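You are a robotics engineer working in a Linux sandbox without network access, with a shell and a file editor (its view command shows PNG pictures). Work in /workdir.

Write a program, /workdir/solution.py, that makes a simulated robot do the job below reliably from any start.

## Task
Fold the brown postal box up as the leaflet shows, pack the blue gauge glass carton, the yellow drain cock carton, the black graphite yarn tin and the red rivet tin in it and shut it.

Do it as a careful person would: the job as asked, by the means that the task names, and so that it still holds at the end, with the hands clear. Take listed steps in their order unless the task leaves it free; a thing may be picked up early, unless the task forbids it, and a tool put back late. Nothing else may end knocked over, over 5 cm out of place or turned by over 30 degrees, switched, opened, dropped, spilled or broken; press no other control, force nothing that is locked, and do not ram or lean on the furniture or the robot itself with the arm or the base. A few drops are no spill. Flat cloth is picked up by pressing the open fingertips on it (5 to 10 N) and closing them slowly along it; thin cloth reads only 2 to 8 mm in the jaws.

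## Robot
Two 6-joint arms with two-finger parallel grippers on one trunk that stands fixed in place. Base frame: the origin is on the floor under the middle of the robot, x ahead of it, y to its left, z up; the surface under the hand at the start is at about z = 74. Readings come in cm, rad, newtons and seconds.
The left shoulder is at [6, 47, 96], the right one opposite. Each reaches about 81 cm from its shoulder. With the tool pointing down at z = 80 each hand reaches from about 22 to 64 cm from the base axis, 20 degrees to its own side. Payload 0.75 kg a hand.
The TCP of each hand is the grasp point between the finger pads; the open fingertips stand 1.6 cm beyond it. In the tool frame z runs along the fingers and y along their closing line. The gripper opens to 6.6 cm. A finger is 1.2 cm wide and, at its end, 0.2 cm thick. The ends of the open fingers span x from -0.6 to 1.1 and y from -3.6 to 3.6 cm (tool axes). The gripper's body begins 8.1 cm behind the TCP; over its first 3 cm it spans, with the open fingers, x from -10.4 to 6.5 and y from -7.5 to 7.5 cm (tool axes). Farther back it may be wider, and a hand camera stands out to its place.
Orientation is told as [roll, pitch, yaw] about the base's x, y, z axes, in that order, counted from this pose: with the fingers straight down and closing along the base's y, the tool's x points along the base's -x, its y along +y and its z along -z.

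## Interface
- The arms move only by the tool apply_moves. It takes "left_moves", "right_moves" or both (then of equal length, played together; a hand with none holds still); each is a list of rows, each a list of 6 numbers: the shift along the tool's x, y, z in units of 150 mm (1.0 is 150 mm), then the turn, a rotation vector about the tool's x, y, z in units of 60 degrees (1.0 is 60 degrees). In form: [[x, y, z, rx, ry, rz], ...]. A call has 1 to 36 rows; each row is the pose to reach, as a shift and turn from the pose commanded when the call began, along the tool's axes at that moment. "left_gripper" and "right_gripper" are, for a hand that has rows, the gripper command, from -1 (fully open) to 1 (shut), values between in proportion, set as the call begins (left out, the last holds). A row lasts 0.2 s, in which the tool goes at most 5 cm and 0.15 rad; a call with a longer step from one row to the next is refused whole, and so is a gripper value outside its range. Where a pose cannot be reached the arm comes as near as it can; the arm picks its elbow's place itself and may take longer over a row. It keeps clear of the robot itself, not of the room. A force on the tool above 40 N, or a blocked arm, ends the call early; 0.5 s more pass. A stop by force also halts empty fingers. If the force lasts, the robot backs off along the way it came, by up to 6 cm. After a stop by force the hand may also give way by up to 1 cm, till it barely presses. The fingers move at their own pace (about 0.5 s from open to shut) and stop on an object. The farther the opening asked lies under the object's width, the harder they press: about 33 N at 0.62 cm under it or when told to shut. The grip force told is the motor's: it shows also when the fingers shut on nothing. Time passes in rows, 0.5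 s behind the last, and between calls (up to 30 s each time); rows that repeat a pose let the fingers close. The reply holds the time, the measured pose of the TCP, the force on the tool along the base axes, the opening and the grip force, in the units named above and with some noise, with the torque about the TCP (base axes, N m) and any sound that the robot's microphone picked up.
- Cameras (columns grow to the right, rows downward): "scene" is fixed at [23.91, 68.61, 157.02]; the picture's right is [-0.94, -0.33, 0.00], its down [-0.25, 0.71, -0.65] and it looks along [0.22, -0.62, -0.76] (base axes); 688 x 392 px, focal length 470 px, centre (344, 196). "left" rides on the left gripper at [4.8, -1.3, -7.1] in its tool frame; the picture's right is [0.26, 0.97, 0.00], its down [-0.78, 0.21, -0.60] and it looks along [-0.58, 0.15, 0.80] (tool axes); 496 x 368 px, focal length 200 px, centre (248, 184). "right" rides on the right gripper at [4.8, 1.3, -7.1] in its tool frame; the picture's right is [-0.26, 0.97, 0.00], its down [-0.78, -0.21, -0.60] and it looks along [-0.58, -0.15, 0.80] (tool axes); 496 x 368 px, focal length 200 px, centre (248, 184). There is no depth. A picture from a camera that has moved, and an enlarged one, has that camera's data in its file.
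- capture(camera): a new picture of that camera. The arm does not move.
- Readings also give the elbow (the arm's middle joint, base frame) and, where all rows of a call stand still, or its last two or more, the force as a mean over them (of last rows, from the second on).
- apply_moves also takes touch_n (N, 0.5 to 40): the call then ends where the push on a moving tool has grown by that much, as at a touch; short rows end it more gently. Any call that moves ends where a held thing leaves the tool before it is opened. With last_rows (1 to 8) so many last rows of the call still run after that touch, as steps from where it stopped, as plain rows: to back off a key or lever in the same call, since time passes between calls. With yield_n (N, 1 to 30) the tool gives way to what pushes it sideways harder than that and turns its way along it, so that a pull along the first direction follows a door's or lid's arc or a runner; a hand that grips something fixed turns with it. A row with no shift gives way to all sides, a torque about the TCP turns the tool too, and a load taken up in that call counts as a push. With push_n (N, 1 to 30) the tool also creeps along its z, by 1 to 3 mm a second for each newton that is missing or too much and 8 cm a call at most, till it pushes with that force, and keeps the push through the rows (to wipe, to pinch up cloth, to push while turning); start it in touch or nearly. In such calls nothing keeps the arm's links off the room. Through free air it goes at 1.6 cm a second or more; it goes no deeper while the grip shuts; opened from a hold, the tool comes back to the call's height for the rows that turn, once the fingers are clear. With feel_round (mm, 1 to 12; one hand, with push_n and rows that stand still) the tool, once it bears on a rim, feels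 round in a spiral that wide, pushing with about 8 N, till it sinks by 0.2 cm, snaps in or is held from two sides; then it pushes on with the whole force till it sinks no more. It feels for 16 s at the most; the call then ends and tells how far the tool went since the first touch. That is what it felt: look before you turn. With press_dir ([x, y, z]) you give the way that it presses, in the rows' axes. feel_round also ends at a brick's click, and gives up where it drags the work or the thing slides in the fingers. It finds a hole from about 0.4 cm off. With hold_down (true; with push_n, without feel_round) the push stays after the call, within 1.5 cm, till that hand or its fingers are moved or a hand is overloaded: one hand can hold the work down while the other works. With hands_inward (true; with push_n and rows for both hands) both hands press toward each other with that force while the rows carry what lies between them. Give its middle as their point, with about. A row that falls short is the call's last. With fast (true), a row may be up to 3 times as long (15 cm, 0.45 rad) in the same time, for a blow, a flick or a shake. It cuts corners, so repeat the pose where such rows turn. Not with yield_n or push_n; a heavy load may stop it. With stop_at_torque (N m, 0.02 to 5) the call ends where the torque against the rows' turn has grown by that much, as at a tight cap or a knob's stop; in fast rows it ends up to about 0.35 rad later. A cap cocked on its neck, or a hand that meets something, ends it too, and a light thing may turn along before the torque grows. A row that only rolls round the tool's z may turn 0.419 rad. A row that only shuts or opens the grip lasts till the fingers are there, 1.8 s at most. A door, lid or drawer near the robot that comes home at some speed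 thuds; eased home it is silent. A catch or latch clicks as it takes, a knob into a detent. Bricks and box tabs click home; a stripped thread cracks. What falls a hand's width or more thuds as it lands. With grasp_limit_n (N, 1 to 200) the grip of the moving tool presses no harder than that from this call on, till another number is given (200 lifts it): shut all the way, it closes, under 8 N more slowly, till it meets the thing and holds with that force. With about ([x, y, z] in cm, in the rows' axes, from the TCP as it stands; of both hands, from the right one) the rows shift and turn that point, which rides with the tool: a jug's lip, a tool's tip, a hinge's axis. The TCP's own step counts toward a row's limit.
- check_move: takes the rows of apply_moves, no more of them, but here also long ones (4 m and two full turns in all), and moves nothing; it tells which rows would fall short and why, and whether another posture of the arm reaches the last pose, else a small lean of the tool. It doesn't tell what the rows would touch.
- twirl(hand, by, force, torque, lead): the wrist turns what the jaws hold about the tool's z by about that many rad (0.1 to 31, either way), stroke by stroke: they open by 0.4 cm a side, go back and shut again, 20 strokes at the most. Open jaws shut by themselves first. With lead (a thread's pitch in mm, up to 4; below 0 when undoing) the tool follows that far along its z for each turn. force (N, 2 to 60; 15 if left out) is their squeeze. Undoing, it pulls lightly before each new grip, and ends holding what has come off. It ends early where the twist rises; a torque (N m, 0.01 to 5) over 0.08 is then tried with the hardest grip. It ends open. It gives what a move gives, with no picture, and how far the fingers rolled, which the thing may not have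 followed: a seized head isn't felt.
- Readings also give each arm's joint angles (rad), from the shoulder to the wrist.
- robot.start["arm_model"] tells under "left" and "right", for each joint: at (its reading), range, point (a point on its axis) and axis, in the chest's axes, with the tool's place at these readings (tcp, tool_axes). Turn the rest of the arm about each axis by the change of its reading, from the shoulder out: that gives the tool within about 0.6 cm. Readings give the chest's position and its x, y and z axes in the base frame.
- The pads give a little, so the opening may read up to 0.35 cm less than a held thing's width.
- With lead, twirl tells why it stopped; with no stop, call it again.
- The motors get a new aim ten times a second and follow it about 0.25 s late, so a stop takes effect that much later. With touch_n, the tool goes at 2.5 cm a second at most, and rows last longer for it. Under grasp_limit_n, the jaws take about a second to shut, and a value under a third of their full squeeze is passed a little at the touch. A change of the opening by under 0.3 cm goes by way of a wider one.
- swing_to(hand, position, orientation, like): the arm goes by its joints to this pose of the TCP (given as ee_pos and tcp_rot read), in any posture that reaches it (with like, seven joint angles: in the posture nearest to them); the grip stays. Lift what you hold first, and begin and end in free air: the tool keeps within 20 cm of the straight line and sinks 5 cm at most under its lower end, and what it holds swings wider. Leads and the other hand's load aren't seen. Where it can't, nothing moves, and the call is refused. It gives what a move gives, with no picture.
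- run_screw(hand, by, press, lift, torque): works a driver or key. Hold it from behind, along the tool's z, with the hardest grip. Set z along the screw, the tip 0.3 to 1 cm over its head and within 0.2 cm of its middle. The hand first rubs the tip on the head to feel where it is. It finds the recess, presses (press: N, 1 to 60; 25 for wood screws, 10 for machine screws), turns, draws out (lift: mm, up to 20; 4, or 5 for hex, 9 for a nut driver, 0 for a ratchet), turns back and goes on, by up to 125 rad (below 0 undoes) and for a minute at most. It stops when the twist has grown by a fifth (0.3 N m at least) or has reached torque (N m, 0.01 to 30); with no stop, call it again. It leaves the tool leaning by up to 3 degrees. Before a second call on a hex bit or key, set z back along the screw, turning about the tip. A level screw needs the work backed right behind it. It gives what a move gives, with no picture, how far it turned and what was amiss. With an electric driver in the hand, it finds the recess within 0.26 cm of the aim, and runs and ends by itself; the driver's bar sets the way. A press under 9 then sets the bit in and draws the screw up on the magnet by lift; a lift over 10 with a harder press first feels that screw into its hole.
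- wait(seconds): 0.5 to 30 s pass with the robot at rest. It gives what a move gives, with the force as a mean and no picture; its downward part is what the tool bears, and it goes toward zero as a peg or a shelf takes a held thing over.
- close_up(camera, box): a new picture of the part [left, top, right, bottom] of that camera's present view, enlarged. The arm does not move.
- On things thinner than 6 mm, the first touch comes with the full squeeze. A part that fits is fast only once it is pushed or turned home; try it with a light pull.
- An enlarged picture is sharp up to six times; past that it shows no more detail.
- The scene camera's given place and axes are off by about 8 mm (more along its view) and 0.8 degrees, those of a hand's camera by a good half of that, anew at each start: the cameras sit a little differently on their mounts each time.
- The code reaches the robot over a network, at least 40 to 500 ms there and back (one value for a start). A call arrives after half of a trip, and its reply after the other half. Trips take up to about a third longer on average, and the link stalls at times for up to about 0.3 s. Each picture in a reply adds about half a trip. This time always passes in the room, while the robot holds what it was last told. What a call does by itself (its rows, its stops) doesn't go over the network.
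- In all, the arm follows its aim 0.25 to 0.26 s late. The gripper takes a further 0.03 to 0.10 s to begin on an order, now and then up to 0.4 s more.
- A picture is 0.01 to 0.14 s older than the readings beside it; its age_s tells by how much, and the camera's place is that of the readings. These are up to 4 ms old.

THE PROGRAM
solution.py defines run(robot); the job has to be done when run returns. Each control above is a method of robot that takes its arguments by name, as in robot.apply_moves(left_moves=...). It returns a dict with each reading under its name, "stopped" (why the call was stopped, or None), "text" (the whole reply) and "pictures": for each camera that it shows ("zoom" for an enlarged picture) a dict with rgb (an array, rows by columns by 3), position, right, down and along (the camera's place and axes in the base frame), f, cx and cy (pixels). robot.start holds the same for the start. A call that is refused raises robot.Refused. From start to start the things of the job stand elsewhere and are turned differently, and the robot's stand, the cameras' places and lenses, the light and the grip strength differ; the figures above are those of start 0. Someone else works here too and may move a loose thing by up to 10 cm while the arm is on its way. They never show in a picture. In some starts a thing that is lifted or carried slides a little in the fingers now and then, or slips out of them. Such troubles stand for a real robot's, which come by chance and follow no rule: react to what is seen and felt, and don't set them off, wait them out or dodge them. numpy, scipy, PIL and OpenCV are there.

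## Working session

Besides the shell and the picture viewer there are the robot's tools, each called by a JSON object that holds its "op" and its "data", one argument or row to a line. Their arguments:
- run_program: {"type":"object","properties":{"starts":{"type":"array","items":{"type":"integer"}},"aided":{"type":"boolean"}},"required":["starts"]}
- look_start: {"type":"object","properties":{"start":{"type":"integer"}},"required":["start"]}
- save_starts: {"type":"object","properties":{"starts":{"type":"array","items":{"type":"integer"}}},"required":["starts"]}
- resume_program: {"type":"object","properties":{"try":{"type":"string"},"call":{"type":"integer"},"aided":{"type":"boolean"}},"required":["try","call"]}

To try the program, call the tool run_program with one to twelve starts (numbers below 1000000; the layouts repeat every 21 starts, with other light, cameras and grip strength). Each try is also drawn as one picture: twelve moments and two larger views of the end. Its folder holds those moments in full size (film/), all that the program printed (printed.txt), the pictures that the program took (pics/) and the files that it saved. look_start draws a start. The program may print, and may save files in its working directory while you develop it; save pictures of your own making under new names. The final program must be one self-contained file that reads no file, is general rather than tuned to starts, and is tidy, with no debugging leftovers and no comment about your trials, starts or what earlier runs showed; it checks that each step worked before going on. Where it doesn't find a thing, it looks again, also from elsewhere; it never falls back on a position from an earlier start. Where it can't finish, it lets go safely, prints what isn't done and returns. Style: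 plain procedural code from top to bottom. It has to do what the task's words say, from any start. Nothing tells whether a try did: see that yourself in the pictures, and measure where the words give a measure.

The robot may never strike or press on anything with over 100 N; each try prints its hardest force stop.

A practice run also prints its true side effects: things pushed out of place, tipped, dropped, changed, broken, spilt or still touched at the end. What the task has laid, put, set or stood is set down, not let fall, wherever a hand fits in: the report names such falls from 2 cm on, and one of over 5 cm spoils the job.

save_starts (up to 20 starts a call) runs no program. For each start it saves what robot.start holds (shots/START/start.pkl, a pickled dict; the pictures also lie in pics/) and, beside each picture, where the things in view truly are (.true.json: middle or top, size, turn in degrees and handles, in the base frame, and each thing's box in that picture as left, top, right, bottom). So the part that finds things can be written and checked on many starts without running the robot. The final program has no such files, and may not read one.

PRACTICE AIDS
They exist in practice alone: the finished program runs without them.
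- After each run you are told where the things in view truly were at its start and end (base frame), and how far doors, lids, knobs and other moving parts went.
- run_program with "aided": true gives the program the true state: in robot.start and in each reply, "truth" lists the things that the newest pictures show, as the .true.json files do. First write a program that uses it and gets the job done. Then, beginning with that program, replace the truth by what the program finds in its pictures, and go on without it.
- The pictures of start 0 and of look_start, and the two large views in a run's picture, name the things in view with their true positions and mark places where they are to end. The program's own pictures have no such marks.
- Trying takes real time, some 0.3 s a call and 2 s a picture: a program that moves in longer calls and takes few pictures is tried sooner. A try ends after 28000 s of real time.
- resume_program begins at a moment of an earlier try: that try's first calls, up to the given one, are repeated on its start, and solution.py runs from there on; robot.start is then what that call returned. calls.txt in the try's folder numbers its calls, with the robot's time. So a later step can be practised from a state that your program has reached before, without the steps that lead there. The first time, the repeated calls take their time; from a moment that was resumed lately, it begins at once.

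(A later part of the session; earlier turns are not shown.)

```bash
cd /workdir; cat dev/mk3.sh; wc dev/v3/*.py; cat dev/v3/a_model.py dev/v3/b_arms.py
```

```text
#!/bin/sh
cd /workdir/dev/v3; cat a_model.py b_arms.py c_vision.py d_steps.py e_pack.py y_dev.py ${1:-e.py} > /workdir/solution.py; python3 -m py_compile /workdir/solution.py
  188  1028  6982 dev/v3/a_model.py
  252  1410 10805 dev/v3/b_arms.py
  334  2275 17258 dev/v3/c_vision.py
  585  3406 26664 dev/v3/d_steps.py
    0     0     0 dev/v3/e.py
  231  1333 10215 dev/v3/e_pack.py
   25   115  1674 dev/v3/evi.py
   15    60   874 dev/v3/off.py
    8    32   561 dev/v3/reloc.py
   16    58  1101 dev/v3/show.py
  101   454  6216 dev/v3/y_dev.py
 1755 10171 82350 total
import cv2
import numpy as np
from scipy.spatial.transform import Rotation

HANDS = ('left', 'right')
OTHER = {'left': 'right', 'right': 'left'}
SHOULDER = {'left': np.array([6.0, 47.0, 96.0]), 'right': np.array([6.0, -47.0, 96.0])}
X, Y, Z = np.eye(3)
TOOL_DOWN = np.diag([-1.0, 1.0, -1.0])
BENCH = 74.0
BOARD = 75.0
BOARD_EDGE = 5.0  # the board with the things lies to the right of this y
CARD = 0.3


def mirrored(points):
    return [(u, -v) for u, v in points]


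def both_halves(points):
    return points + mirrored(points)[::-1]


# The blank, flat, in cm: u runs from the front wall to the lid and v to the left.
# name: (parent, point on the crease, way from the crease to the free edge, outline)
SIDE = [(-7.4, 10.16), (-7.4, 14.95), (7.35, 14.95), (7.35, 10.16)]
FRONT_EAR = [(-7.33, 14.79), (-11.35, 14.79), (-13.3, 13.85), (-13.3, 10.47), (-7.33, 10.47)]
BACK_EAR = [(7.33, 14.74), (10.85, 14.74), (12.85, 13.72), (12.85, 10.45), (7.33, 10.45)]
WING = [(13.1, 9.72), (13.25, 10.43), (13.75, 11.23), (14.65, 12.05), (16.0, 12.88), (17.5, 13.61),
        (24.5, 13.61), (26.0, 9.72)]
INNER_WALL = [(-13.14, 9.9), (-17.8, 9.64), (-17.8, 7.35), (-18.3, 7.1), (-18.3, 4.25), (-17.8, 4.0)]
PANELS = {
    'base': (None, (0, 0), (1, 0), both_halves([(-7.66, 10.16), (7.66, 10.16)])),
    'left side': ('base', (0, 10.16), (0, 1), SIDE),
    'right side': ('base', (0, -10.16), (0, -1), mirrored(SIDE)),
    'left front ear': ('left side', (-7.33, 12.6), (-1, 0), FRONT_EAR),
    'right front ear': ('right side', (-7.33, -12.6), (-1, 0), mirrored(FRONT_EAR)),
    'left back ear': ('left side', (7.33, 12.6), (1, 0), BACK_EAR),
    'right back ear': ('right side', (7.33, -12.6), (1, 0), mirrored(BACK_EAR)),
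    'front wall': ('base', (-7.66, 0), (-1, 0), both_halves([(-7.66, 10.25), (-12.47, 10.3)])),
    'wall top': ('front wall', (-12.47, 0), (-1, 0), both_halves([(-12.47, 9.9), (-13.14, 9.9)])),
    'inner wall': ('wall top', (-13.14, 0), (-1, 0), both_halves(INNER_WALL)),
    'back wall': ('base', (7.66, 0), (1, 0), both_halves([(7.66, 10.14), (12.47, 10.12)])),
    'lid': ('back wall', (12.47, 0), (1, 0), both_halves([(12.47, 9.72), (26.72, 9.72)])),
    'left lid wing': ('lid', (20.5, 9.72), (0, 1), WING),
    'right lid wing': ('lid', (20.5, -9.72), (0, -1), mirrored(WING)),
    'tuck flap': ('lid', (26.72, 0), (1, 0), both_halves([(26.72, 9.15), (30.63, 7.97)])),
}

# The back wall, lid and tuck flap: shut, or sprung back from part of the way there.
LID_STANDS = (90, 90, 90), (46, 37, 62), (42, 15, 62), (32, 0, 62)

# name: (length, width, and the place u, v in the box). All are 2 cm tall; the tins are round.
ITEMS = {
    'yellow drain cock carton': (5.8, 3.8, 0.2, 5.9),
    'blue gauge glass carton': (7.4, 3.2, 0.2, -6.0),
    'red rivet tin': (4.2, 4.2, 3.2, -0.2),
    'black graphite yarn tin': (4.8, 4.8, -2.5, -0.2),
}

# How far off the readings may be: a camera's shift (cm) and turn (rad), an arm's shift and joint offsets.
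HAND_SPREAD = np.array([0.4, 0.4, 0.6] + [0.008] * 3 + [0.6] * 3 + [0.008, 0.012, 0.001, 0.012, 0.05, 0.05, 0.05])
ERROR_SPREAD = {'left': HAND_SPREAD, 'right': HAND_SPREAD, 'scene': np.array([0.8, 0.8, 1.3] + [0.014] * 3)}

# How far a joint trails its command (rad), and per cm of lever: the friction under load, and the sag.
FRICTION = np.array([2, 0, 0, 0, 3, 3, 3]) * 1e-3
LOAD_FRICTION = np.array([0, 0.25, 0, 0.25, 0, 0, 0]) * 1e-3
SAG = np.array([0, 0.34, 0, 0.25, 0, 0, 0]) * 1e-3

state = {'aim': {}, 'trim': {hand: np.zeros(3) for hand in HANDS}, 'pressing': {}, 'heard': ''}

# What is known of the box: x, y and yaw of its floor, its tilt forward, and each flap's angle, in degrees.
BOX = {'x': 40.0, 'y': 22.0, 'yaw': 0.0, 'tilt': 0.0, **{name: 0.0 for name in list(PANELS)[1:]}}


class Failed(Exception):
    """A step that could not be done."""


# ---------------------------------------------------------------- geometry

def unit(v):
    v = np.asarray(v, float)
    return v / np.linalg.norm(v)


def rotation(vector):
    return cv2.Rodrigues(np.asarray(vector, float))[0]


def turn(axis, degrees):
    return rotation(unit(axis) * np.radians(degrees))


def rotation_vector(R):
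    return Rotation.from_matrix(R).as_rotvec()


def sin(degrees):
    return np.sin(np.radians(degrees))


def cos(degrees):
    return np.cos(np.radians(degrees))


def level(azimuth):
    return np.array([cos(azimuth), sin(azimuth), 0.0])


def leaning(way, lean):
    return sin(lean) * way - cos(lean) * Z


def axes(z, x):
    """Tool axes with the fingers along z and the hand camera on the side of x."""
    z = unit(z)
    x = unit(x - z * (x @ z))
    return np.column_stack([x, np.cross(z, x), z])


def tip_pose(tip, R, y=0.0):
    """The TCP pose that puts a fingertip (y cm off the middle) at tip."""
    return np.asarray(tip, float) - R @ np.array([0.25, y, 1.6]), R


def swung(pose, point, axis, degrees):
    Q = turn(axis, degrees)
    return point + Q @ (pose[0] - point), Q @ pose[1]


def shifted(pose, shift):
    return pose[0] + shift, pose[1]


def steps(start, end, size):
    return np.linspace(start, end, int(np.ceil(abs(end - start) / size)) + 1)[1:]


def box_axes(box):
    """Middle of the box's floor on the bench, and the ways to its back and to its left."""
    return (np.array([box['x'], box['y'], BENCH]), np.array([cos(box['yaw']), sin(box['yaw']), 0]),
            np.array([-sin(box['yaw']), cos(box['yaw']), 0]))


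def box_point(box, u, v, w=0.0):
    origin, U, V = box_axes(box)
    return origin + u * U + v * V + w * Z


def in_box(point):
    """A point's u and v in the box."""
    origin, U, V = box_axes(BOX)
    return np.array([(point - origin) @ U, (point - origin) @ V])


def moved(box, shift, yaw=0.0):
    return {**box, 'x': box['x'] + shift[0], 'y': box['y'] + shift[1], 'yaw': box['yaw'] + yaw}


def panel_frames(box):
    """For each panel (R, t): the point (u, v, 0) of the flat blank lies at R (u, v, 0) + t."""
    frames = {}
    for name, (parent, point, way, _) in PANELS.items():
        if parent is None:
            Q, foot = turn(box_axes(box)[2], -box['tilt']), box_point(box, -7.8, 0)
            frames[name] = Q @ turn(Z, box['yaw']), foot + Q @ (box_point(box, 0, 0, CARD / 2) - foot)
        else:
            R, t = frames[parent]
            point = np.array([*point, 0.0])
            Q = rotation(np.radians(box[name]) * np.array([way[1], -way[0], 0]))
            frames[name] = R @ Q, t + R @ (point - Q @ point)
    return frames


def on_panel(box, name, u, v, w=0.0):
    R, t = panel_frames(box)[name]
    return R @ [u, v, w] + t


def crease(box, name):
    """A flap's crease: its middle, the way to the free edge when unfolded, the parent's inner normal
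    and the axis about which the flap folds."""
    parent, point, way, _ = PANELS[name]
    R, t = panel_frames(box)[parent]
    out, normal = R @ np.array([*way, 0.0]), R[:, 2]
    return R @ np.array([*point, 0.0]) + t, out, normal, np.cross(out, normal)



# ---------------------------------------------------------------- the arms
# Poses are (position, axes) as they truly are. The readings are off by the errors in state['errors'],
# which calibrate() measures: for each camera its shift and turn, and for a hand also its arm's shift
# and the offsets of its joints.

def chain(hand, angles):
    """The TCP's pose at these joint angles, and each joint's place and axis."""
    model = state['arms'][hand]
    R, t, points, ways = np.eye(3), state['chest'], [], []
    for point, axis, at, angle in zip(model['point'], model['axis'], model['at'], angles):
        points.append(R @ point + t)
        ways.append(R @ axis)
        Q = rotation(axis * (angle - at))
        R, t = R @ Q, t + R @ (point - Q @ point)
    return R @ model['tcp'] + t, R @ model['tool_axes'].T, np.array(points), np.array(ways)


def arm_error(hand, angles, errors):
    """(Q, t): what is read at p lies truly at Q p + t."""
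    p0, R0 = chain(hand, angles)[:2]
    p1, R1 = chain(hand, angles + errors[9:])[:2]
    Q = R1 @ R0.T
    return Q, p1 + errors[6:9] - Q @ p0


def joints_for(hand, pose, angles):
    """The joint readings that come nearest to a pose, starting from angles, and whether they reach it."""
    errors, (low, high) = state['errors'][hand], state['arms'][hand]['range'].T
    for _ in range(50):
        p, R, points, ways = chain(hand, angles + errors[9:])
        miss = np.r_[(pose[0] - p - errors[6:9]) / 20, rotation_vector(pose[1] @ R.T)]
        if np.linalg.norm(miss) < 2e-3:
            return angles, True
        J = np.hstack([np.cross(ways, p - points) / 20, ways]).T
        change = J.T @ np.linalg.solve(J @ J.T + 1e-3 * np.eye(6), miss)
        angles = np.clip(angles + change * min(1, 0.3 / np.abs(change).max()), low * 0.98, high * 0.98)
    return angles, False


def between(start, end, count):
    """So many poses at even steps, the last of them the end."""
    w = rotation_vector(start[1].T @ end[1])
    return [(start[0] + (end[0] - start[0]) * share, start[1] @ rotation(w * share))
            for share in np.arange(1, count + 1) / count]


def along(poses, step, angle):
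    """The poses, with as many between them as keep each step and turn this small."""
    path = poses[:1]
    for start, end in zip(poses, poses[1:]):
        size = max(np.linalg.norm(end[0] - start[0]) / step, np.linalg.norm(rotation_vector(start[1].T @ end[1])) / angle)
        path += between(start, end, max(1, int(np.ceil(size - 1e-6))))
    return path


def posture_for(hand, poses):
    """The joint readings at the first pose from which the arm follows the rest best, and whether it can."""
    way = poses[0][0] - SHOULDER[hand]
    waist = np.arctan2(way[1], way[0]) * state['arms'][hand]['axis'][0, 2]
    choices = []
    for forearm, roll in ((0, 0), (0, -2), (0, 2), (1.5, -2), (1.5, 1), (-1.5, 2), (-1.5, -1)):
        first = angles = joints_for(hand, poses[0], np.array([waist, 0.4, 0, 1.7, forearm, 1.0, roll]))[0]
        misses = 0
        for pose in along(poses, 6, 0.4):
            angles, reached = joints_for(hand, pose, angles)
            misses += not reached
        choices.append((misses, abs(first[4]), list(first)))
        if misses == 0 and abs(first[4]) < 1.6:
            break
    misses, _, first = min(choices)
    return np.array(first), misses == 0


def as_read(hand, pose, angles):
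    Q, t = arm_error(hand, angles, state['errors'][hand])
    return Q.T @ (pose[0] - t), Q.T @ pose[1]


def joints(hand):
    return np.array(state['reading'][hand + '_joint angles'])


def measured(hand):
    reading = state['reading']
    Q, t = arm_error(hand, joints(hand), state['errors'][hand])
    R = Rotation.from_euler('xyz', reading[hand + '_tcp_rot']).as_matrix() @ TOOL_DOWN
    return Q @ reading[hand + '_ee_pos'] + t, Q @ R


def fingertip(hand, y=0.0):
    p, R = measured(hand)
    return p + R @ [0.25, y, 1.6]


def opening(hand):
    return state['reading'][hand + '_gripper_width']


def note(reply):
    state['reading'] = reply
    state['heard'] += ' '.join(line for line in reply['text'].splitlines() if line.startswith('heard'))
    dev_note(reply)  #DEV
    return reply['stopped'] or ('out of reach' if 'out of reach' in reply['text'] else None)


def command_for(hand, pose, angles, drift):
    """The command that brings the soft joints to this pose: it leads each joint by its friction, the way it
    has been moving (drift, -1 to 1), and lifts shoulder and elbow by their sag."""
    p0, R0, points, ways = chain(hand, angles)
    lever = np.cross(ways, p0 - points)[:, 2]
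    p1, R1 = chain(hand, angles + (FRICTION + LOAD_FRICTION * np.abs(lever)) * drift + SAG * lever)[:2]
    p, R = as_read(hand, pose, angles)
    return p + p1 - p0 + state['trim'][hand], R1 @ R0.T @ R


def take_up(hand):
    """After a stop the hand is commanded to where it stands."""
    pose = measured(hand)
    state['aim'][hand] = {'command': as_read(hand, pose, joints(hand)), 'drift': np.zeros(7)}
    state[hand] = pose


def aims_along(hand, path):
    aims, drift, angles = [], state['aim'][hand]['drift'], joints_for(hand, state[hand], joints(hand))[0]
    for pose in path:
        last, (angles, reached) = angles, joints_for(hand, pose, angles)
        drift = np.clip(drift + np.clip((angles - last) * 100, -1, 1), -1, 1)
        aims.append({'pose': pose, 'command': command_for(hand, pose, angles, drift), 'drift': drift})
        dev_row(hand, pose, angles, reached)  #DEV
    return aims


def play(paths, **options):
    """Take each hand through its poses, one a row. Returns why the arms were stopped, or None."""
    aims = {hand: aims_along(hand, path) for hand, path in paths.items()}
    for first in range(0, max(map(len, paths.values())), 36):
        for hand in paths:
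            (p0, R0), part = state['aim'][hand]['command'], aims[hand][first:first + 36]
            options[hand + '_moves'] = [np.r_[R0.T @ (p - p0) / 15, rotation_vector(R0.T @ R) * 3 / np.pi].tolist()
                                        for p, R in (aim['command'] for aim in part)]
            state[hand], state['aim'][hand] = part[-1]['pose'], part[-1]
        stopped = note(state['robot'].apply_moves(**options))
        for hand in paths:
            goal = state[hand]  #DEV
            if stopped:
                take_up(hand)
            dev_moved(hand, goal, options)  #DEV
        if stopped:
            return stopped
    return None


def move(hand, poses, step=3.5, width=None, hold=0, angle=0.115, other=None, **options):
    """Take a hand through the poses in straight lines, and the other hand to its pose if one is given."""
    paths = {hand: along([state[hand]] + ([poses] if isinstance(poses, tuple) else poses), step, angle)[1:]}
    if other is not None:
        count = max(len(paths[hand]), len(along([state[OTHER[hand]], other], step, angle)) - 1)
        paths = {hand: between(state[hand], poses, count), OTHER[hand]: between(state[OTHER[hand]], other, count)}
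    if width is not None:
        options[hand + '_gripper'] = float(np.clip(1 - width / 3.3, -1, 1))
    return play({hand: path + path[-1:] * hold for hand, path in paths.items()}, **options)


def swing(hand, pose, then=()):
    """Go by the joints to a pose in free air, in a posture that suits the poses to come."""
    angles, fine = posture_for(hand, [pose, *then])
    if not fine: log('  !! no posture', hand, pose[0])  #DEV
    drift, state['trim'][hand] = np.clip((angles - joints(hand)) * 50, -1, 1), np.zeros(3)
    p, R = command_for(hand, pose, angles, drift)
    orientation = Rotation.from_matrix(R @ TOOL_DOWN).as_euler('xyz')
    note(state['robot'].swing_to(hand=hand, position=p.tolist(), orientation=orientation.tolist(), like=angles.tolist()))
    state[hand], state['aim'][hand], state['pressing'][hand] = pose, {'command': (p, R), 'drift': drift}, False
    dev_moved(hand, pose, {})  #DEV


def grip(hand, width, rows=4):
    move(hand, state[hand], width=width, hold=rows - 1)


def push(hand, way, force, rows, path=None, **options):
    """Creep along way till the hand pushes with that force, and keep that up along the path."""
    way, state['pressing'][hand] = as_read(hand, state[hand], joints(hand))[1].T @ way, True
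    return move(hand, path or state[hand], hold=rows, push_n=force, press_dir=way.tolist(), **options)


def bear_down(hand, force, rows, **options):
    """Press straight down. The command creeps the way that the arm gives, or the hand would slide outward."""
    p, _, points, ways = chain(hand, joints(hand))
    motions = np.cross(ways, p - points)
    return push(hand, -unit((SAG * motions[:, 2]) @ motions), force, rows, **options)


def trim(hand):
    """The hand stands in free air: from now on aim off by as much as it misses its place."""
    state['trim'][hand] = np.clip(state['trim'][hand] + state[hand][0] - measured(hand)[0], -2.5, 2.5)


def lean_for(hand, tip, way, least=0.0, reach=56.5):
    """The least lean of the fingers toward way, in degrees, with which the wrist is within reach."""
    for lean in np.arange(least, 66, 1.0):
        wrist = tip - 21.6 * (sin(lean) * way - cos(lean) * Z)
        if np.linalg.norm(wrist - SHOULDER[hand]) < reach:
            break
    return lean


def go(hand, poses, **options):
    stopped = move(hand, poses, **options)
    if stopped:
        raise Failed(f'the {hand} hand was stopped: {stopped}')


def shove(hand, pose, **options):
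    """Go to a pose with card between the jaws that is not meant to stay there."""
    for _ in range(3):
        if 'left the tool' not in (move(hand, pose, **options) or ''):
            break


def let_go(hand, rise):
    """Lift a pressing hand off; its command has crept some way under the surface."""
    move(hand, shifted(state[hand], rise * Z), step=2.5)
    swing(hand, measured(hand))


def release(hand, width, back=7.0):
    if state['pressing'].get(hand):
        swing(hand, measured(hand))
    grip(hand, width, 3)
    move(hand, shifted(state[hand], -back * state[hand][1][:, 2]), step=2)


def park(hand):
    """Take a hand out of the way of the work and of the scene camera."""
    x, y, _ = state['scene place']
    right = [20.0, -24.0, 108.0] if x > 12 and y < 0 else [32.0, -30.0, 98.0]
    pose = np.array([22.0, 30.0, 108.0] if hand == 'left' else right), TOOL_DOWN
    if np.linalg.norm(state[hand][0] - pose[0]) > 0.1:
        swing(hand, pose)


def clear_hands():
    """Let go of the card, draw back along the fingers and park."""
    for hand in HANDS:
        if state['pressing'].get(hand) and opening(hand) < 0.1:
            let_go(hand, 14)
        elif measured(hand)[0][2] < BENCH + 22:
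            release(hand, max(opening(hand), 3.0), 8)
            move(hand, shifted(state[hand], 8 * Z))
        park(hand)
```

```bash
cd /workdir; cat dev/v3/e_pack.py; cat dev/v3/y_dev.py
```

```text
# ---------------------------------------------------------------- packing

def see_item(name, view, near, distance):
    """Find an item about near, and what it stands on: the box's floor, the bench or the board."""
    score, point, yaw = match_item(name, view, near, distance)
    bench = from_above(view, view['bench'], point, ITEMS[name][0] / 2 + 1).mean()
    height = BENCH + CARD if np.all(np.abs(in_box(point)) < (7, 10)) else BENCH if bench > 0.4 else BOARD
    if height != near[2]:
        score, point, yaw = match_item(name, view, np.array([*point[:2], height]), 2)
    dev_item(name, view, score, point, yaw)  #DEV
    return (point, yaw) if score > 0.3 else None


def search_item(name, first=0):
    """Look for an item all over the work place, from the scene camera and from both hands."""
    lookouts = ('scene', 36, -2), ('right', 36, -6), ('right', 36, -20), ('left', 38, 14), ('right', 44, -10), ('left', 36, 30)
    for camera, x, y in lookouts[first:] + lookouts[:first]:
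        middle = np.array([x, y, BOARD])
        for hand in HANDS:
            if hand != camera:
                park(hand)
        if camera == 'scene':
            views = [look_closely(middle + 24 * np.array([X, -X, Y, -Y]))]
        else:
            views = view_from(camera, middle + 6 * Y, 0, 0, -90, 32)
        for view in views:
            found = see_item(name, view, middle, 22)
            if found:
                return found
    raise Failed(f'the {name} was not found')


def free_spot():
    """A bare place on the board or on the bench that both hands reach."""
    views = view_from('right', np.array([33.0, 3.0, BOARD]), 0, 0, -90, 28)

    def merit(spot):
        bare = sum(from_above(view, view['card' if spot[2] == BOARD else 'bench'], spot, 4).mean() for view in views)
        return bare - sum(max(0, item_axes(hand, 'tin', spot, 0)[1] - 12) for hand in HANDS) / 50

    return max((np.array([x, y, z]) for x in range(30, 39) for y in range(-8, 3) for z in (BOARD, BENCH)), key=merit)


def item_axes(hand, name, point, yaw):
    """The hand's axes for taking an item across its width, and how far it has to lean to reach it."""
    toward = unit((point - SHOULDER[hand]) * [1, 1, 0])
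    way = level(yaw) * np.sign(level(yaw) @ toward) if 'carton' in name else toward
    lean = lean_for(hand, point + 0.3 * Z, way, reach=55.5)
    return axes(leaning(way, lean), -way), lean


def item_pose(point, R, height=0.0):
    """The pose in which the pads' ends are on the sides of an item that stands so high above point."""
    return point + (1.2 + height) * Z - R @ [0.25, 0, 0.8], R


def hover_pose(point, R, distance):
    """The pose from which the hand's camera has an item in full view."""
    return shifted(item_pose(point, R), R @ [0.22 * distance, 0, -distance])


def pick(hand, name, point, yaw):
    """Hover over an item, follow it by the hand's camera and take it. Returns where it was, or None."""
    width = ITEMS[name][1]
    R = item_axes(hand, name, point, yaw)[0]
    swing(hand, hover_pose(point, R, 15), [item_pose(point, R)])
    go(hand, state[hand], width=6.6, hold=3)
    found = see_item(name, look(hand), point, 12)
    for _ in range(3):
        if not found or item_axes(hand, name, *found)[1] > 30:
            return None
        point, yaw = found
        R = item_axes(hand, name, point, yaw)[0]
        go(hand, [hover_pose(point, R, 13), hover_pose(point, R, 7)], step=2.5, hold=2)
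        found = see_item(name, look(hand), point, 12)
        if found and np.linalg.norm(found[0] - point) < 1.5:
            break
    else:
        return None
    point = found[0]
    go(hand, item_pose(point, R, 2.8), step=1.5, hold=1, width=min(6.6, width + 2.2))
    trim(hand)
    go(hand, item_pose(point, R), step=1, hold=1)
    go(hand, state[hand], width=0, hold=6, grasp_limit_n=16)
    status(f'picked {name}', [hand])  #DEV
    if not width - 0.6 < opening(hand) < width + 0.4:
        raise Failed(f'the {name} is not in the jaws')
    return point


def put(hand, name, start, goal, way):
    """Carry the held item from start to goal, its length along way, and set it down."""
    R0 = state[hand][1]
    heading = -unit(R0[:, 0] * [1, 1, 0])
    R = turn(Z, np.degrees(np.arctan2(np.cross(heading, way)[2], heading @ way))) @ R0
    height = BENCH + 6.6 if hand == 'left' else BOARD + 3.2
    go(hand, [item_pose(start, R0, height - start[2]), item_pose(goal, R, height - goal[2])], step=2.2, hold=1)
    if opening(hand) < ITEMS[name][1] - 0.8:
        raise Failed(f'the {name} has slipped')
    trim(hand)
    go(hand, item_pose(goal, R, 1.2), step=1.5)
    move(hand, item_pose(goal, R, -0.1), step=0.5, hold=2)
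    status(f'put {name}', [hand])  #DEV
    move(hand, state[hand], width=ITEMS[name][1] + 1.3, hold=4, grasp_limit_n=200)
    go(hand, shifted(state[hand], 13 * Z), step=2.5, hold=2)


def pack_item(name, found):
    """The left hand lays an item in the box. One beyond its reach the right hand first moves nearer."""
    set_down = False
    for attempt in range(9):
        try:
            point, yaw = found or search_item(name, attempt // 3)
            if set_down and point[2] < BOARD and np.all(np.abs(in_box(point) - ITEMS[name][2:]) < 1.2):
                return
            hand = 'left' if item_axes('left', name, point, yaw)[1] < 25 else 'right'
            park(OTHER[hand])
            if hand == 'left':
                locate('back wall')
                goal, way = box_point(BOX, *ITEMS[name][2:], CARD), -box_axes(BOX)[1]
            else:
                goal = free_spot()
                log('  spot', goal)  #DEV
                way = unit((SHOULDER['left'] - goal) * [1, 1, 0])
            found, set_down = None, False
            start = pick(hand, name, point, yaw)
            if start is not None:
                put(hand, name, start, goal, way)
                found, set_down = see_item(name, look(hand), goal, 6), True
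        except (Failed, state['robot'].Refused) as trouble:
            print(f'Trying again to pack the {name}: {trouble}')
            log('FAILED', trouble)  #DEV
            found = None
            clear_hands()
    raise Failed(f'could not pack the {name}')


def pack():
    places = {name: search_item(name) for name in ITEMS}
    for name in sorted(ITEMS, key=lambda name: np.linalg.norm(places[name][0] - SHOULDER['left'])):
        dev_checkpoint(name)  #DEV
        pack_item(name, places[name])


# ---------------------------------------------------------------- shutting the lid

def cradle(back_wall, lid, far=4.6):
    """The left hand's pose with one fingertip so far up the lid and the other behind the back wall."""
    _, U, V = box_axes(BOX)
    bent = {**BOX, 'back wall': back_wall, 'lid': lid}
    upper = on_panel(bent, 'lid', 12.47 + far, 0, -CARD / 2)
    across = upper - on_panel(bent, 'back wall', 11.07, 0, -CARD / 2)
    R = axes(leaning(-U, min(58, np.degrees(np.arctan2(across[2], -across @ U)))), V)
    return tip_pose(upper, R, np.sign(R[2, 1]) * 2.4)


def lower_lid():
    """A fingertip of the right hand stops the box from sliding, while the left pushes the back wall up
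    and brings the lid down till its wings are inside the sides."""
    _, U, V = box_axes(BOX)
    stop = tip_pose(box_point(BOX, -8.0, 2, 2.5), axes(leaning(U, 48), V))
    swing('right', shifted(stop, -4 * U + 8 * Z))
    go('right', [shifted(stop, -2 * U), stop], step=1.5, width=0, hold=1)
    start, lid = BOX['back wall'], BOX['lid']
    under = cradle(start - 12, lid, 13)
    swing('left', shifted(under, 9 * U + 20 * Z), [under, cradle(90, 40), cradle(90, 90)])
    go('left', [shifted(under, 9 * U + 3 * Z), shifted(under, 4 * U), under], step=3, width=4.6)
    BOX.update({'back wall': 55.0, 'lid': 35.0})
    go('left', [cradle(max(start, angle), lid, far) for angle, far in ((40, 12), (58, 10), (72, 7.7), (84, 5.7))], step=1.5)
    go('left', [cradle(92, max(lid, angle)) for angle in (15, 30, 40, 50, 60, 68)], step=0.6, angle=0.07, hold=1)
    status('lowered', HANDS)  #DEV


def tuck_in():
    """The right fingertip bends the tuck flap in behind the front wall, and the left presses the lid home."""
    U = box_axes(BOX)[1]

    def on_tuck(lid, angle, far):
        tip = on_panel({**BOX, 'back wall': 90, 'lid': lid, 'tuck flap': angle}, 'tuck flap', 26.72 + far, 2, -0.25)
        return tip_pose(tip, state['right'][1])

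    first = on_tuck(67, BOX['tuck flap'], 2.0)
    go('right', [shifted(state['right'], -2.5 * U), shifted(first, -2.5 * U + 0.5 * Z)], step=1.5, hold=1)
    go('right', [on_tuck(67, angle, 2.0) for angle in steps(BOX['tuck flap'] - 10, 108, 10)], step=0.5, hold=1)
    status('pushed', HANDS)  #DEV
    go('right', on_tuck(79, 108, 1.9), step=0.5, other=cradle(91, 87), hold=2)
    status('entered', HANDS)  #DEV
    go('right', shifted(state['right'], -3 * U + 2 * Z), other=cradle(91, 90), step=1.5, hold=1)
    go('left', cradle(91, 92), step=0.5, hold=3)
    status('home', HANDS)  #DEV
    go('left', shifted(state['left'], 3 * U + 12 * Z), step=1.5)
    go('right', shifted(state['right'], -4 * U + 8 * Z))
    park('right')
    BOX.update({'back wall': 90.0, 'lid': 90.0, 'tuck flap': 90.0})


def press_lid():
    """Press the lid's front edge down till it is level with the walls."""
    pose = tip_pose(box_point(BOX, -5.0, 0, 4.95), axes(-Z, -box_axes(BOX)[1]))
    swing('left', shifted(pose, 9 * Z))
    go('left', shifted(pose, 2.5 * Z), step=1.5, width=0, hold=1)
    trim('left')
    go('left', pose, step=0.5, hold=3)
    status('lid pressed', ['left'])  #DEV
    go('left', shifted(pose, 10 * Z))


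def shut_lid():
    lower_lid()
    tuck_in()
    press_lid()


def shut():
    locate('back wall')
    work('shut the lid', shut_lid, lambda: BOX['lid'] > 80 and BOX['back wall'] > 80, 'lid', 'back wall')


def run(robot):
    begin(robot)
    stages = [('fold the box', fold_box), ('pack the four things', pack), ('shut the box', shut)]
    try:
        calibrate()
        while stages:
            stages[0][1]()
            stages.pop(0)
    except (Failed, robot.Refused) as trouble:
        print(f"Stopped: {trouble}. Not done: {', '.join(what for what, _ in stages)}.")
    clear_hands()


import pickle, os, time
np.set_printoptions(precision=2,suppress=True,linewidth=200)
LOG=open('log.txt','w'); STATES={}; TR={}; DEV={'calls':0,'pics':0}
def log(*a):
    print(*a,file=LOG); LOG.flush()
def short(k): return ''.join(w[0] for w in k.split()) if k!='lid' else k
def dev_note(r):
    DEV['calls']+=1
    seen=[]
    for o in r.get('truth',[]) or []:
        k=o['name'].replace('brown postal box ','').replace('lid flap','tuck flap'); TR[k]=o; seen.append(k)
    DEV['seen']=seen
def dev_row(hand,pose,angles,reached):
    if not reached: DEV['unreached']=pose[0]
def dev_moved(hand,goal,options):
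    r=state['reading']
    if 'unreached' in DEV: log('  !! IK',hand,DEV.pop('unreached'),joints(hand))
    if r['stopped'] and 'touch_n' not in options: log('  !! STOP',hand,f"#{DEV['calls']-1}",r['stopped'][:100])
    p,R=measured(hand); e=np.linalg.norm(p-goal[0]); a=np.degrees(np.linalg.norm(rotation_vector(R.T@goal[1])))
    if not r['stopped'] and 'push_n' not in options and (e>1.5 or a>5): log(f'  !! short {hand} {p-goal[0]} {a:.0f}deg goal {goal[0]} #{DEV["calls"]-1}')
    odd=[l[:150] for l in r['text'].split('\n') if not l.startswith(('stop','left_','right_','clock','chest','left joints','right joints'))]
    if odd and odd!=DEV.get('odd'): log('  text',odd); DEV['odd']=odd
    if 0 and any(w in r['text'].lower() for w in('sound','click','thud')): log('  sound t=',r['clock'],[l for l in r['text'].split('\n') if any(w in l.lower() for w in('sound','click','thud'))])
    keep()
def keep():
    STATES[state['reading']['clock']]=pickle.dumps((lean_state(),TR,DEV,BOX))
def save_states(): pickle.dump(STATES,open('states.pkl','wb'))
def dev_resume(robot,folder):
    st=pickle.load(open(folder+'/states.pkl','rb')); k=min(st,key=lambda c:abs(c-robot.start['clock']))
    a,b,c,d=pickle.loads(st[k]); BOX.update(d); state.update(a); TR.update(b); DEV.update(c); STATES.update({c:v for c,v in st.items() if c<=k}); log('resumed',k,robot.start['clock'])
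    for h in HANDS:
        if h not in state['aim']: state['aim'][h]={'command':as_read(h,state[h],joints(h)),'drift':np.zeros(7)}
def angles(box=None):
    if box: return f"{box['x']:.1f} {box['y']:.1f} {box['yaw']:.1f} "+' '.join(f"{short(k)}={box[k]:.0f}" for k in PANELS if abs(box.get(k,0))>1.4)
    return ' '.join(f"{short(k)}={TR[k]['now']:.0f}" for k in PANELS if k in DEV['seen'] and 'now' in TR[k] and abs(TR[k]['now'])>1.4)
def status(tag='',hands=()):
    r=state['reading']; b=TR.get('brown postal box',{})
    s=f"[{tag}] #{DEV['calls']-1} t={r['clock']}"
    if b: s+=f" box={b.get('centre')} {b.get('yaw',-90)+90:.0f}{' tilt=%d'%b['tilt'] if b['tilt'] else ''} {angles()}"
    for h in hands:
        p,R=measured(h); pc,Rc=state[h]
        s+=f" | {h[0]} off={(p-pc).round(1)}{'' if not state['trim'][h].any() else ' trim=%s'%state['trim'][h].round(1)} F={np.array(r.get(h+'_mean force',r[h+'_contact_force'])).round(0)} w={r[h+'_gripper_width']}"
    log(s)
def dev_look(camera,reply,name=None):
    dev_note(reply); DEV['pics']+=1
    pic=reply['pictures'].get(camera) or reply['pictures']['zoom']
    pickle.dump({'pic':pic,'cam':camera,'state':lean_state(),'box':dict(BOX),'reading':{k:v for k,v in state['reading'].items() if k not in('pictures','truth')},'truth':TR,'seen':DEV['seen']},open(f"{name or 'v%02d'%DEV['pics']}.pkl",'wb'))
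    if name: cv2.imwrite(name+'.png',pic['rgb'][...,::-1])
def snap(cam,box=None,name=None):
    rb=state['robot']
    dev_look(cam,rb.close_up(camera=cam,box=[int(b) for b in box]) if box is not None else rb.capture(camera=cam),name)
def scene_zoom(P,half,name=None):
    d=placed(state['scene'],state['errors']['scene'])
    u,v=project(d,P); k=half*d['f']/((np.asarray(P)-d['eye'])@d['axes'][:,2])
    return snap('scene',[max(0,u-k*1.75),max(0,v-k),min(688,u+k*1.75),min(392,v+k)],name)
def true_box():
    b=TR['brown postal box']; box={'x':b['centre'][0],'y':b['centre'][1],'yaw':b['yaw']+90,'tilt':0}
    for k in PANELS:
        if k!='base': box[k]=TR[k]['now'] if k in TR else 0.0
    if b['tilt']:
        box['tilt']=b['tilt']; U=box_axes(box)[1]; box=moved(box,7.8*(1-cos(b['tilt']))*U)
    if 'front wall' in DEV['seen'] and not b['tilt']:
        a=TR['front wall']['axis']; y=np.degrees(np.arctan2(-a[0],a[1]))
        if abs(y-box['yaw'])<1.2: box['yaw']=(y+box['yaw'])/2
    return box
def shot(name,half=16,u=3,v=0):
    scene_zoom(box_point(true_box(),u,v,4),half,name)
def true_look(lid=False):
    if lid:
        R,t=panel_frames(true_box())['lid']; scene_zoom(R@[22,0,0]+t,9)
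    return true_box()

def lean_state():
    d={k:v for k,v in state.items() if k not in('robot','reading')}
    if 'scene' in d: d['scene']={k:(v if k not in('rgb','red','card','bench','evidence') else np.broadcast_to(np.uint8(0),(392,688))[:,:] if 0 else None) for k,v in d['scene'].items()}
    return d
def dev_checkpoint(what):
    keep(); save_states(); log(f"--- {what} t={state['reading']['clock']}")
def dev_located(box,views,flaps,share):
    s=f"   seen#{DEV['pics']} {box['x']:.1f} {box['y']:.1f} {box['yaw']:.1f} {share} "
    if TR:
        t=true_box(); s+=f"err={box['x']-t['x']:.1f},{box['y']-t['y']:.1f},{box['yaw']-t['yaw']:.1f} "+' '.join(f"{short(k)}={box[k]:.0f}/{t[k]:.0f}" for k in flaps)+(f" tilt={t['tilt']}" if t['tilt'] else '')
    else: s+=' '.join(f"{short(k)}={box[k]:.0f}" for k in flaps)
    log(s)
    pickle.dump((dict(BOX),box,flaps,len(views)),open(f"loc{DEV['pics']:03d}.pkl",'wb'))
def dev_item(name,view,score,point,yaw):
    s=f"   item#{DEV['pics']} {name.split()[0]} {view['camera']} {score:.2f} {point.round(1)} {yaw:.0f}"
    if name in TR: s+=f" err={(point-TR[name]['centre']+Z).round(1)} {(yaw-TR[name]['yaw']+90)%180-90:.0f}"+(f" tilt={TR[name]['tilt']}" if TR[name]['tilt'] else '')
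    log(s)
T0=time.time()
whole_run=run
def run(robot):
    try:
        if robot.start['clock']>0:
            state['robot']=robot; state['reading']=robot.start; dev_resume(robot,RESUME); dev_note(robot.start); DEV['calls']-=1
            body(robot)
        elif 'fresh' in globals(): begin(robot); fresh(robot)
        else: whole_run(robot)
    finally: save_states(); log('end',state['reading']['clock'],f'real={time.time()-T0:.0f}')
```

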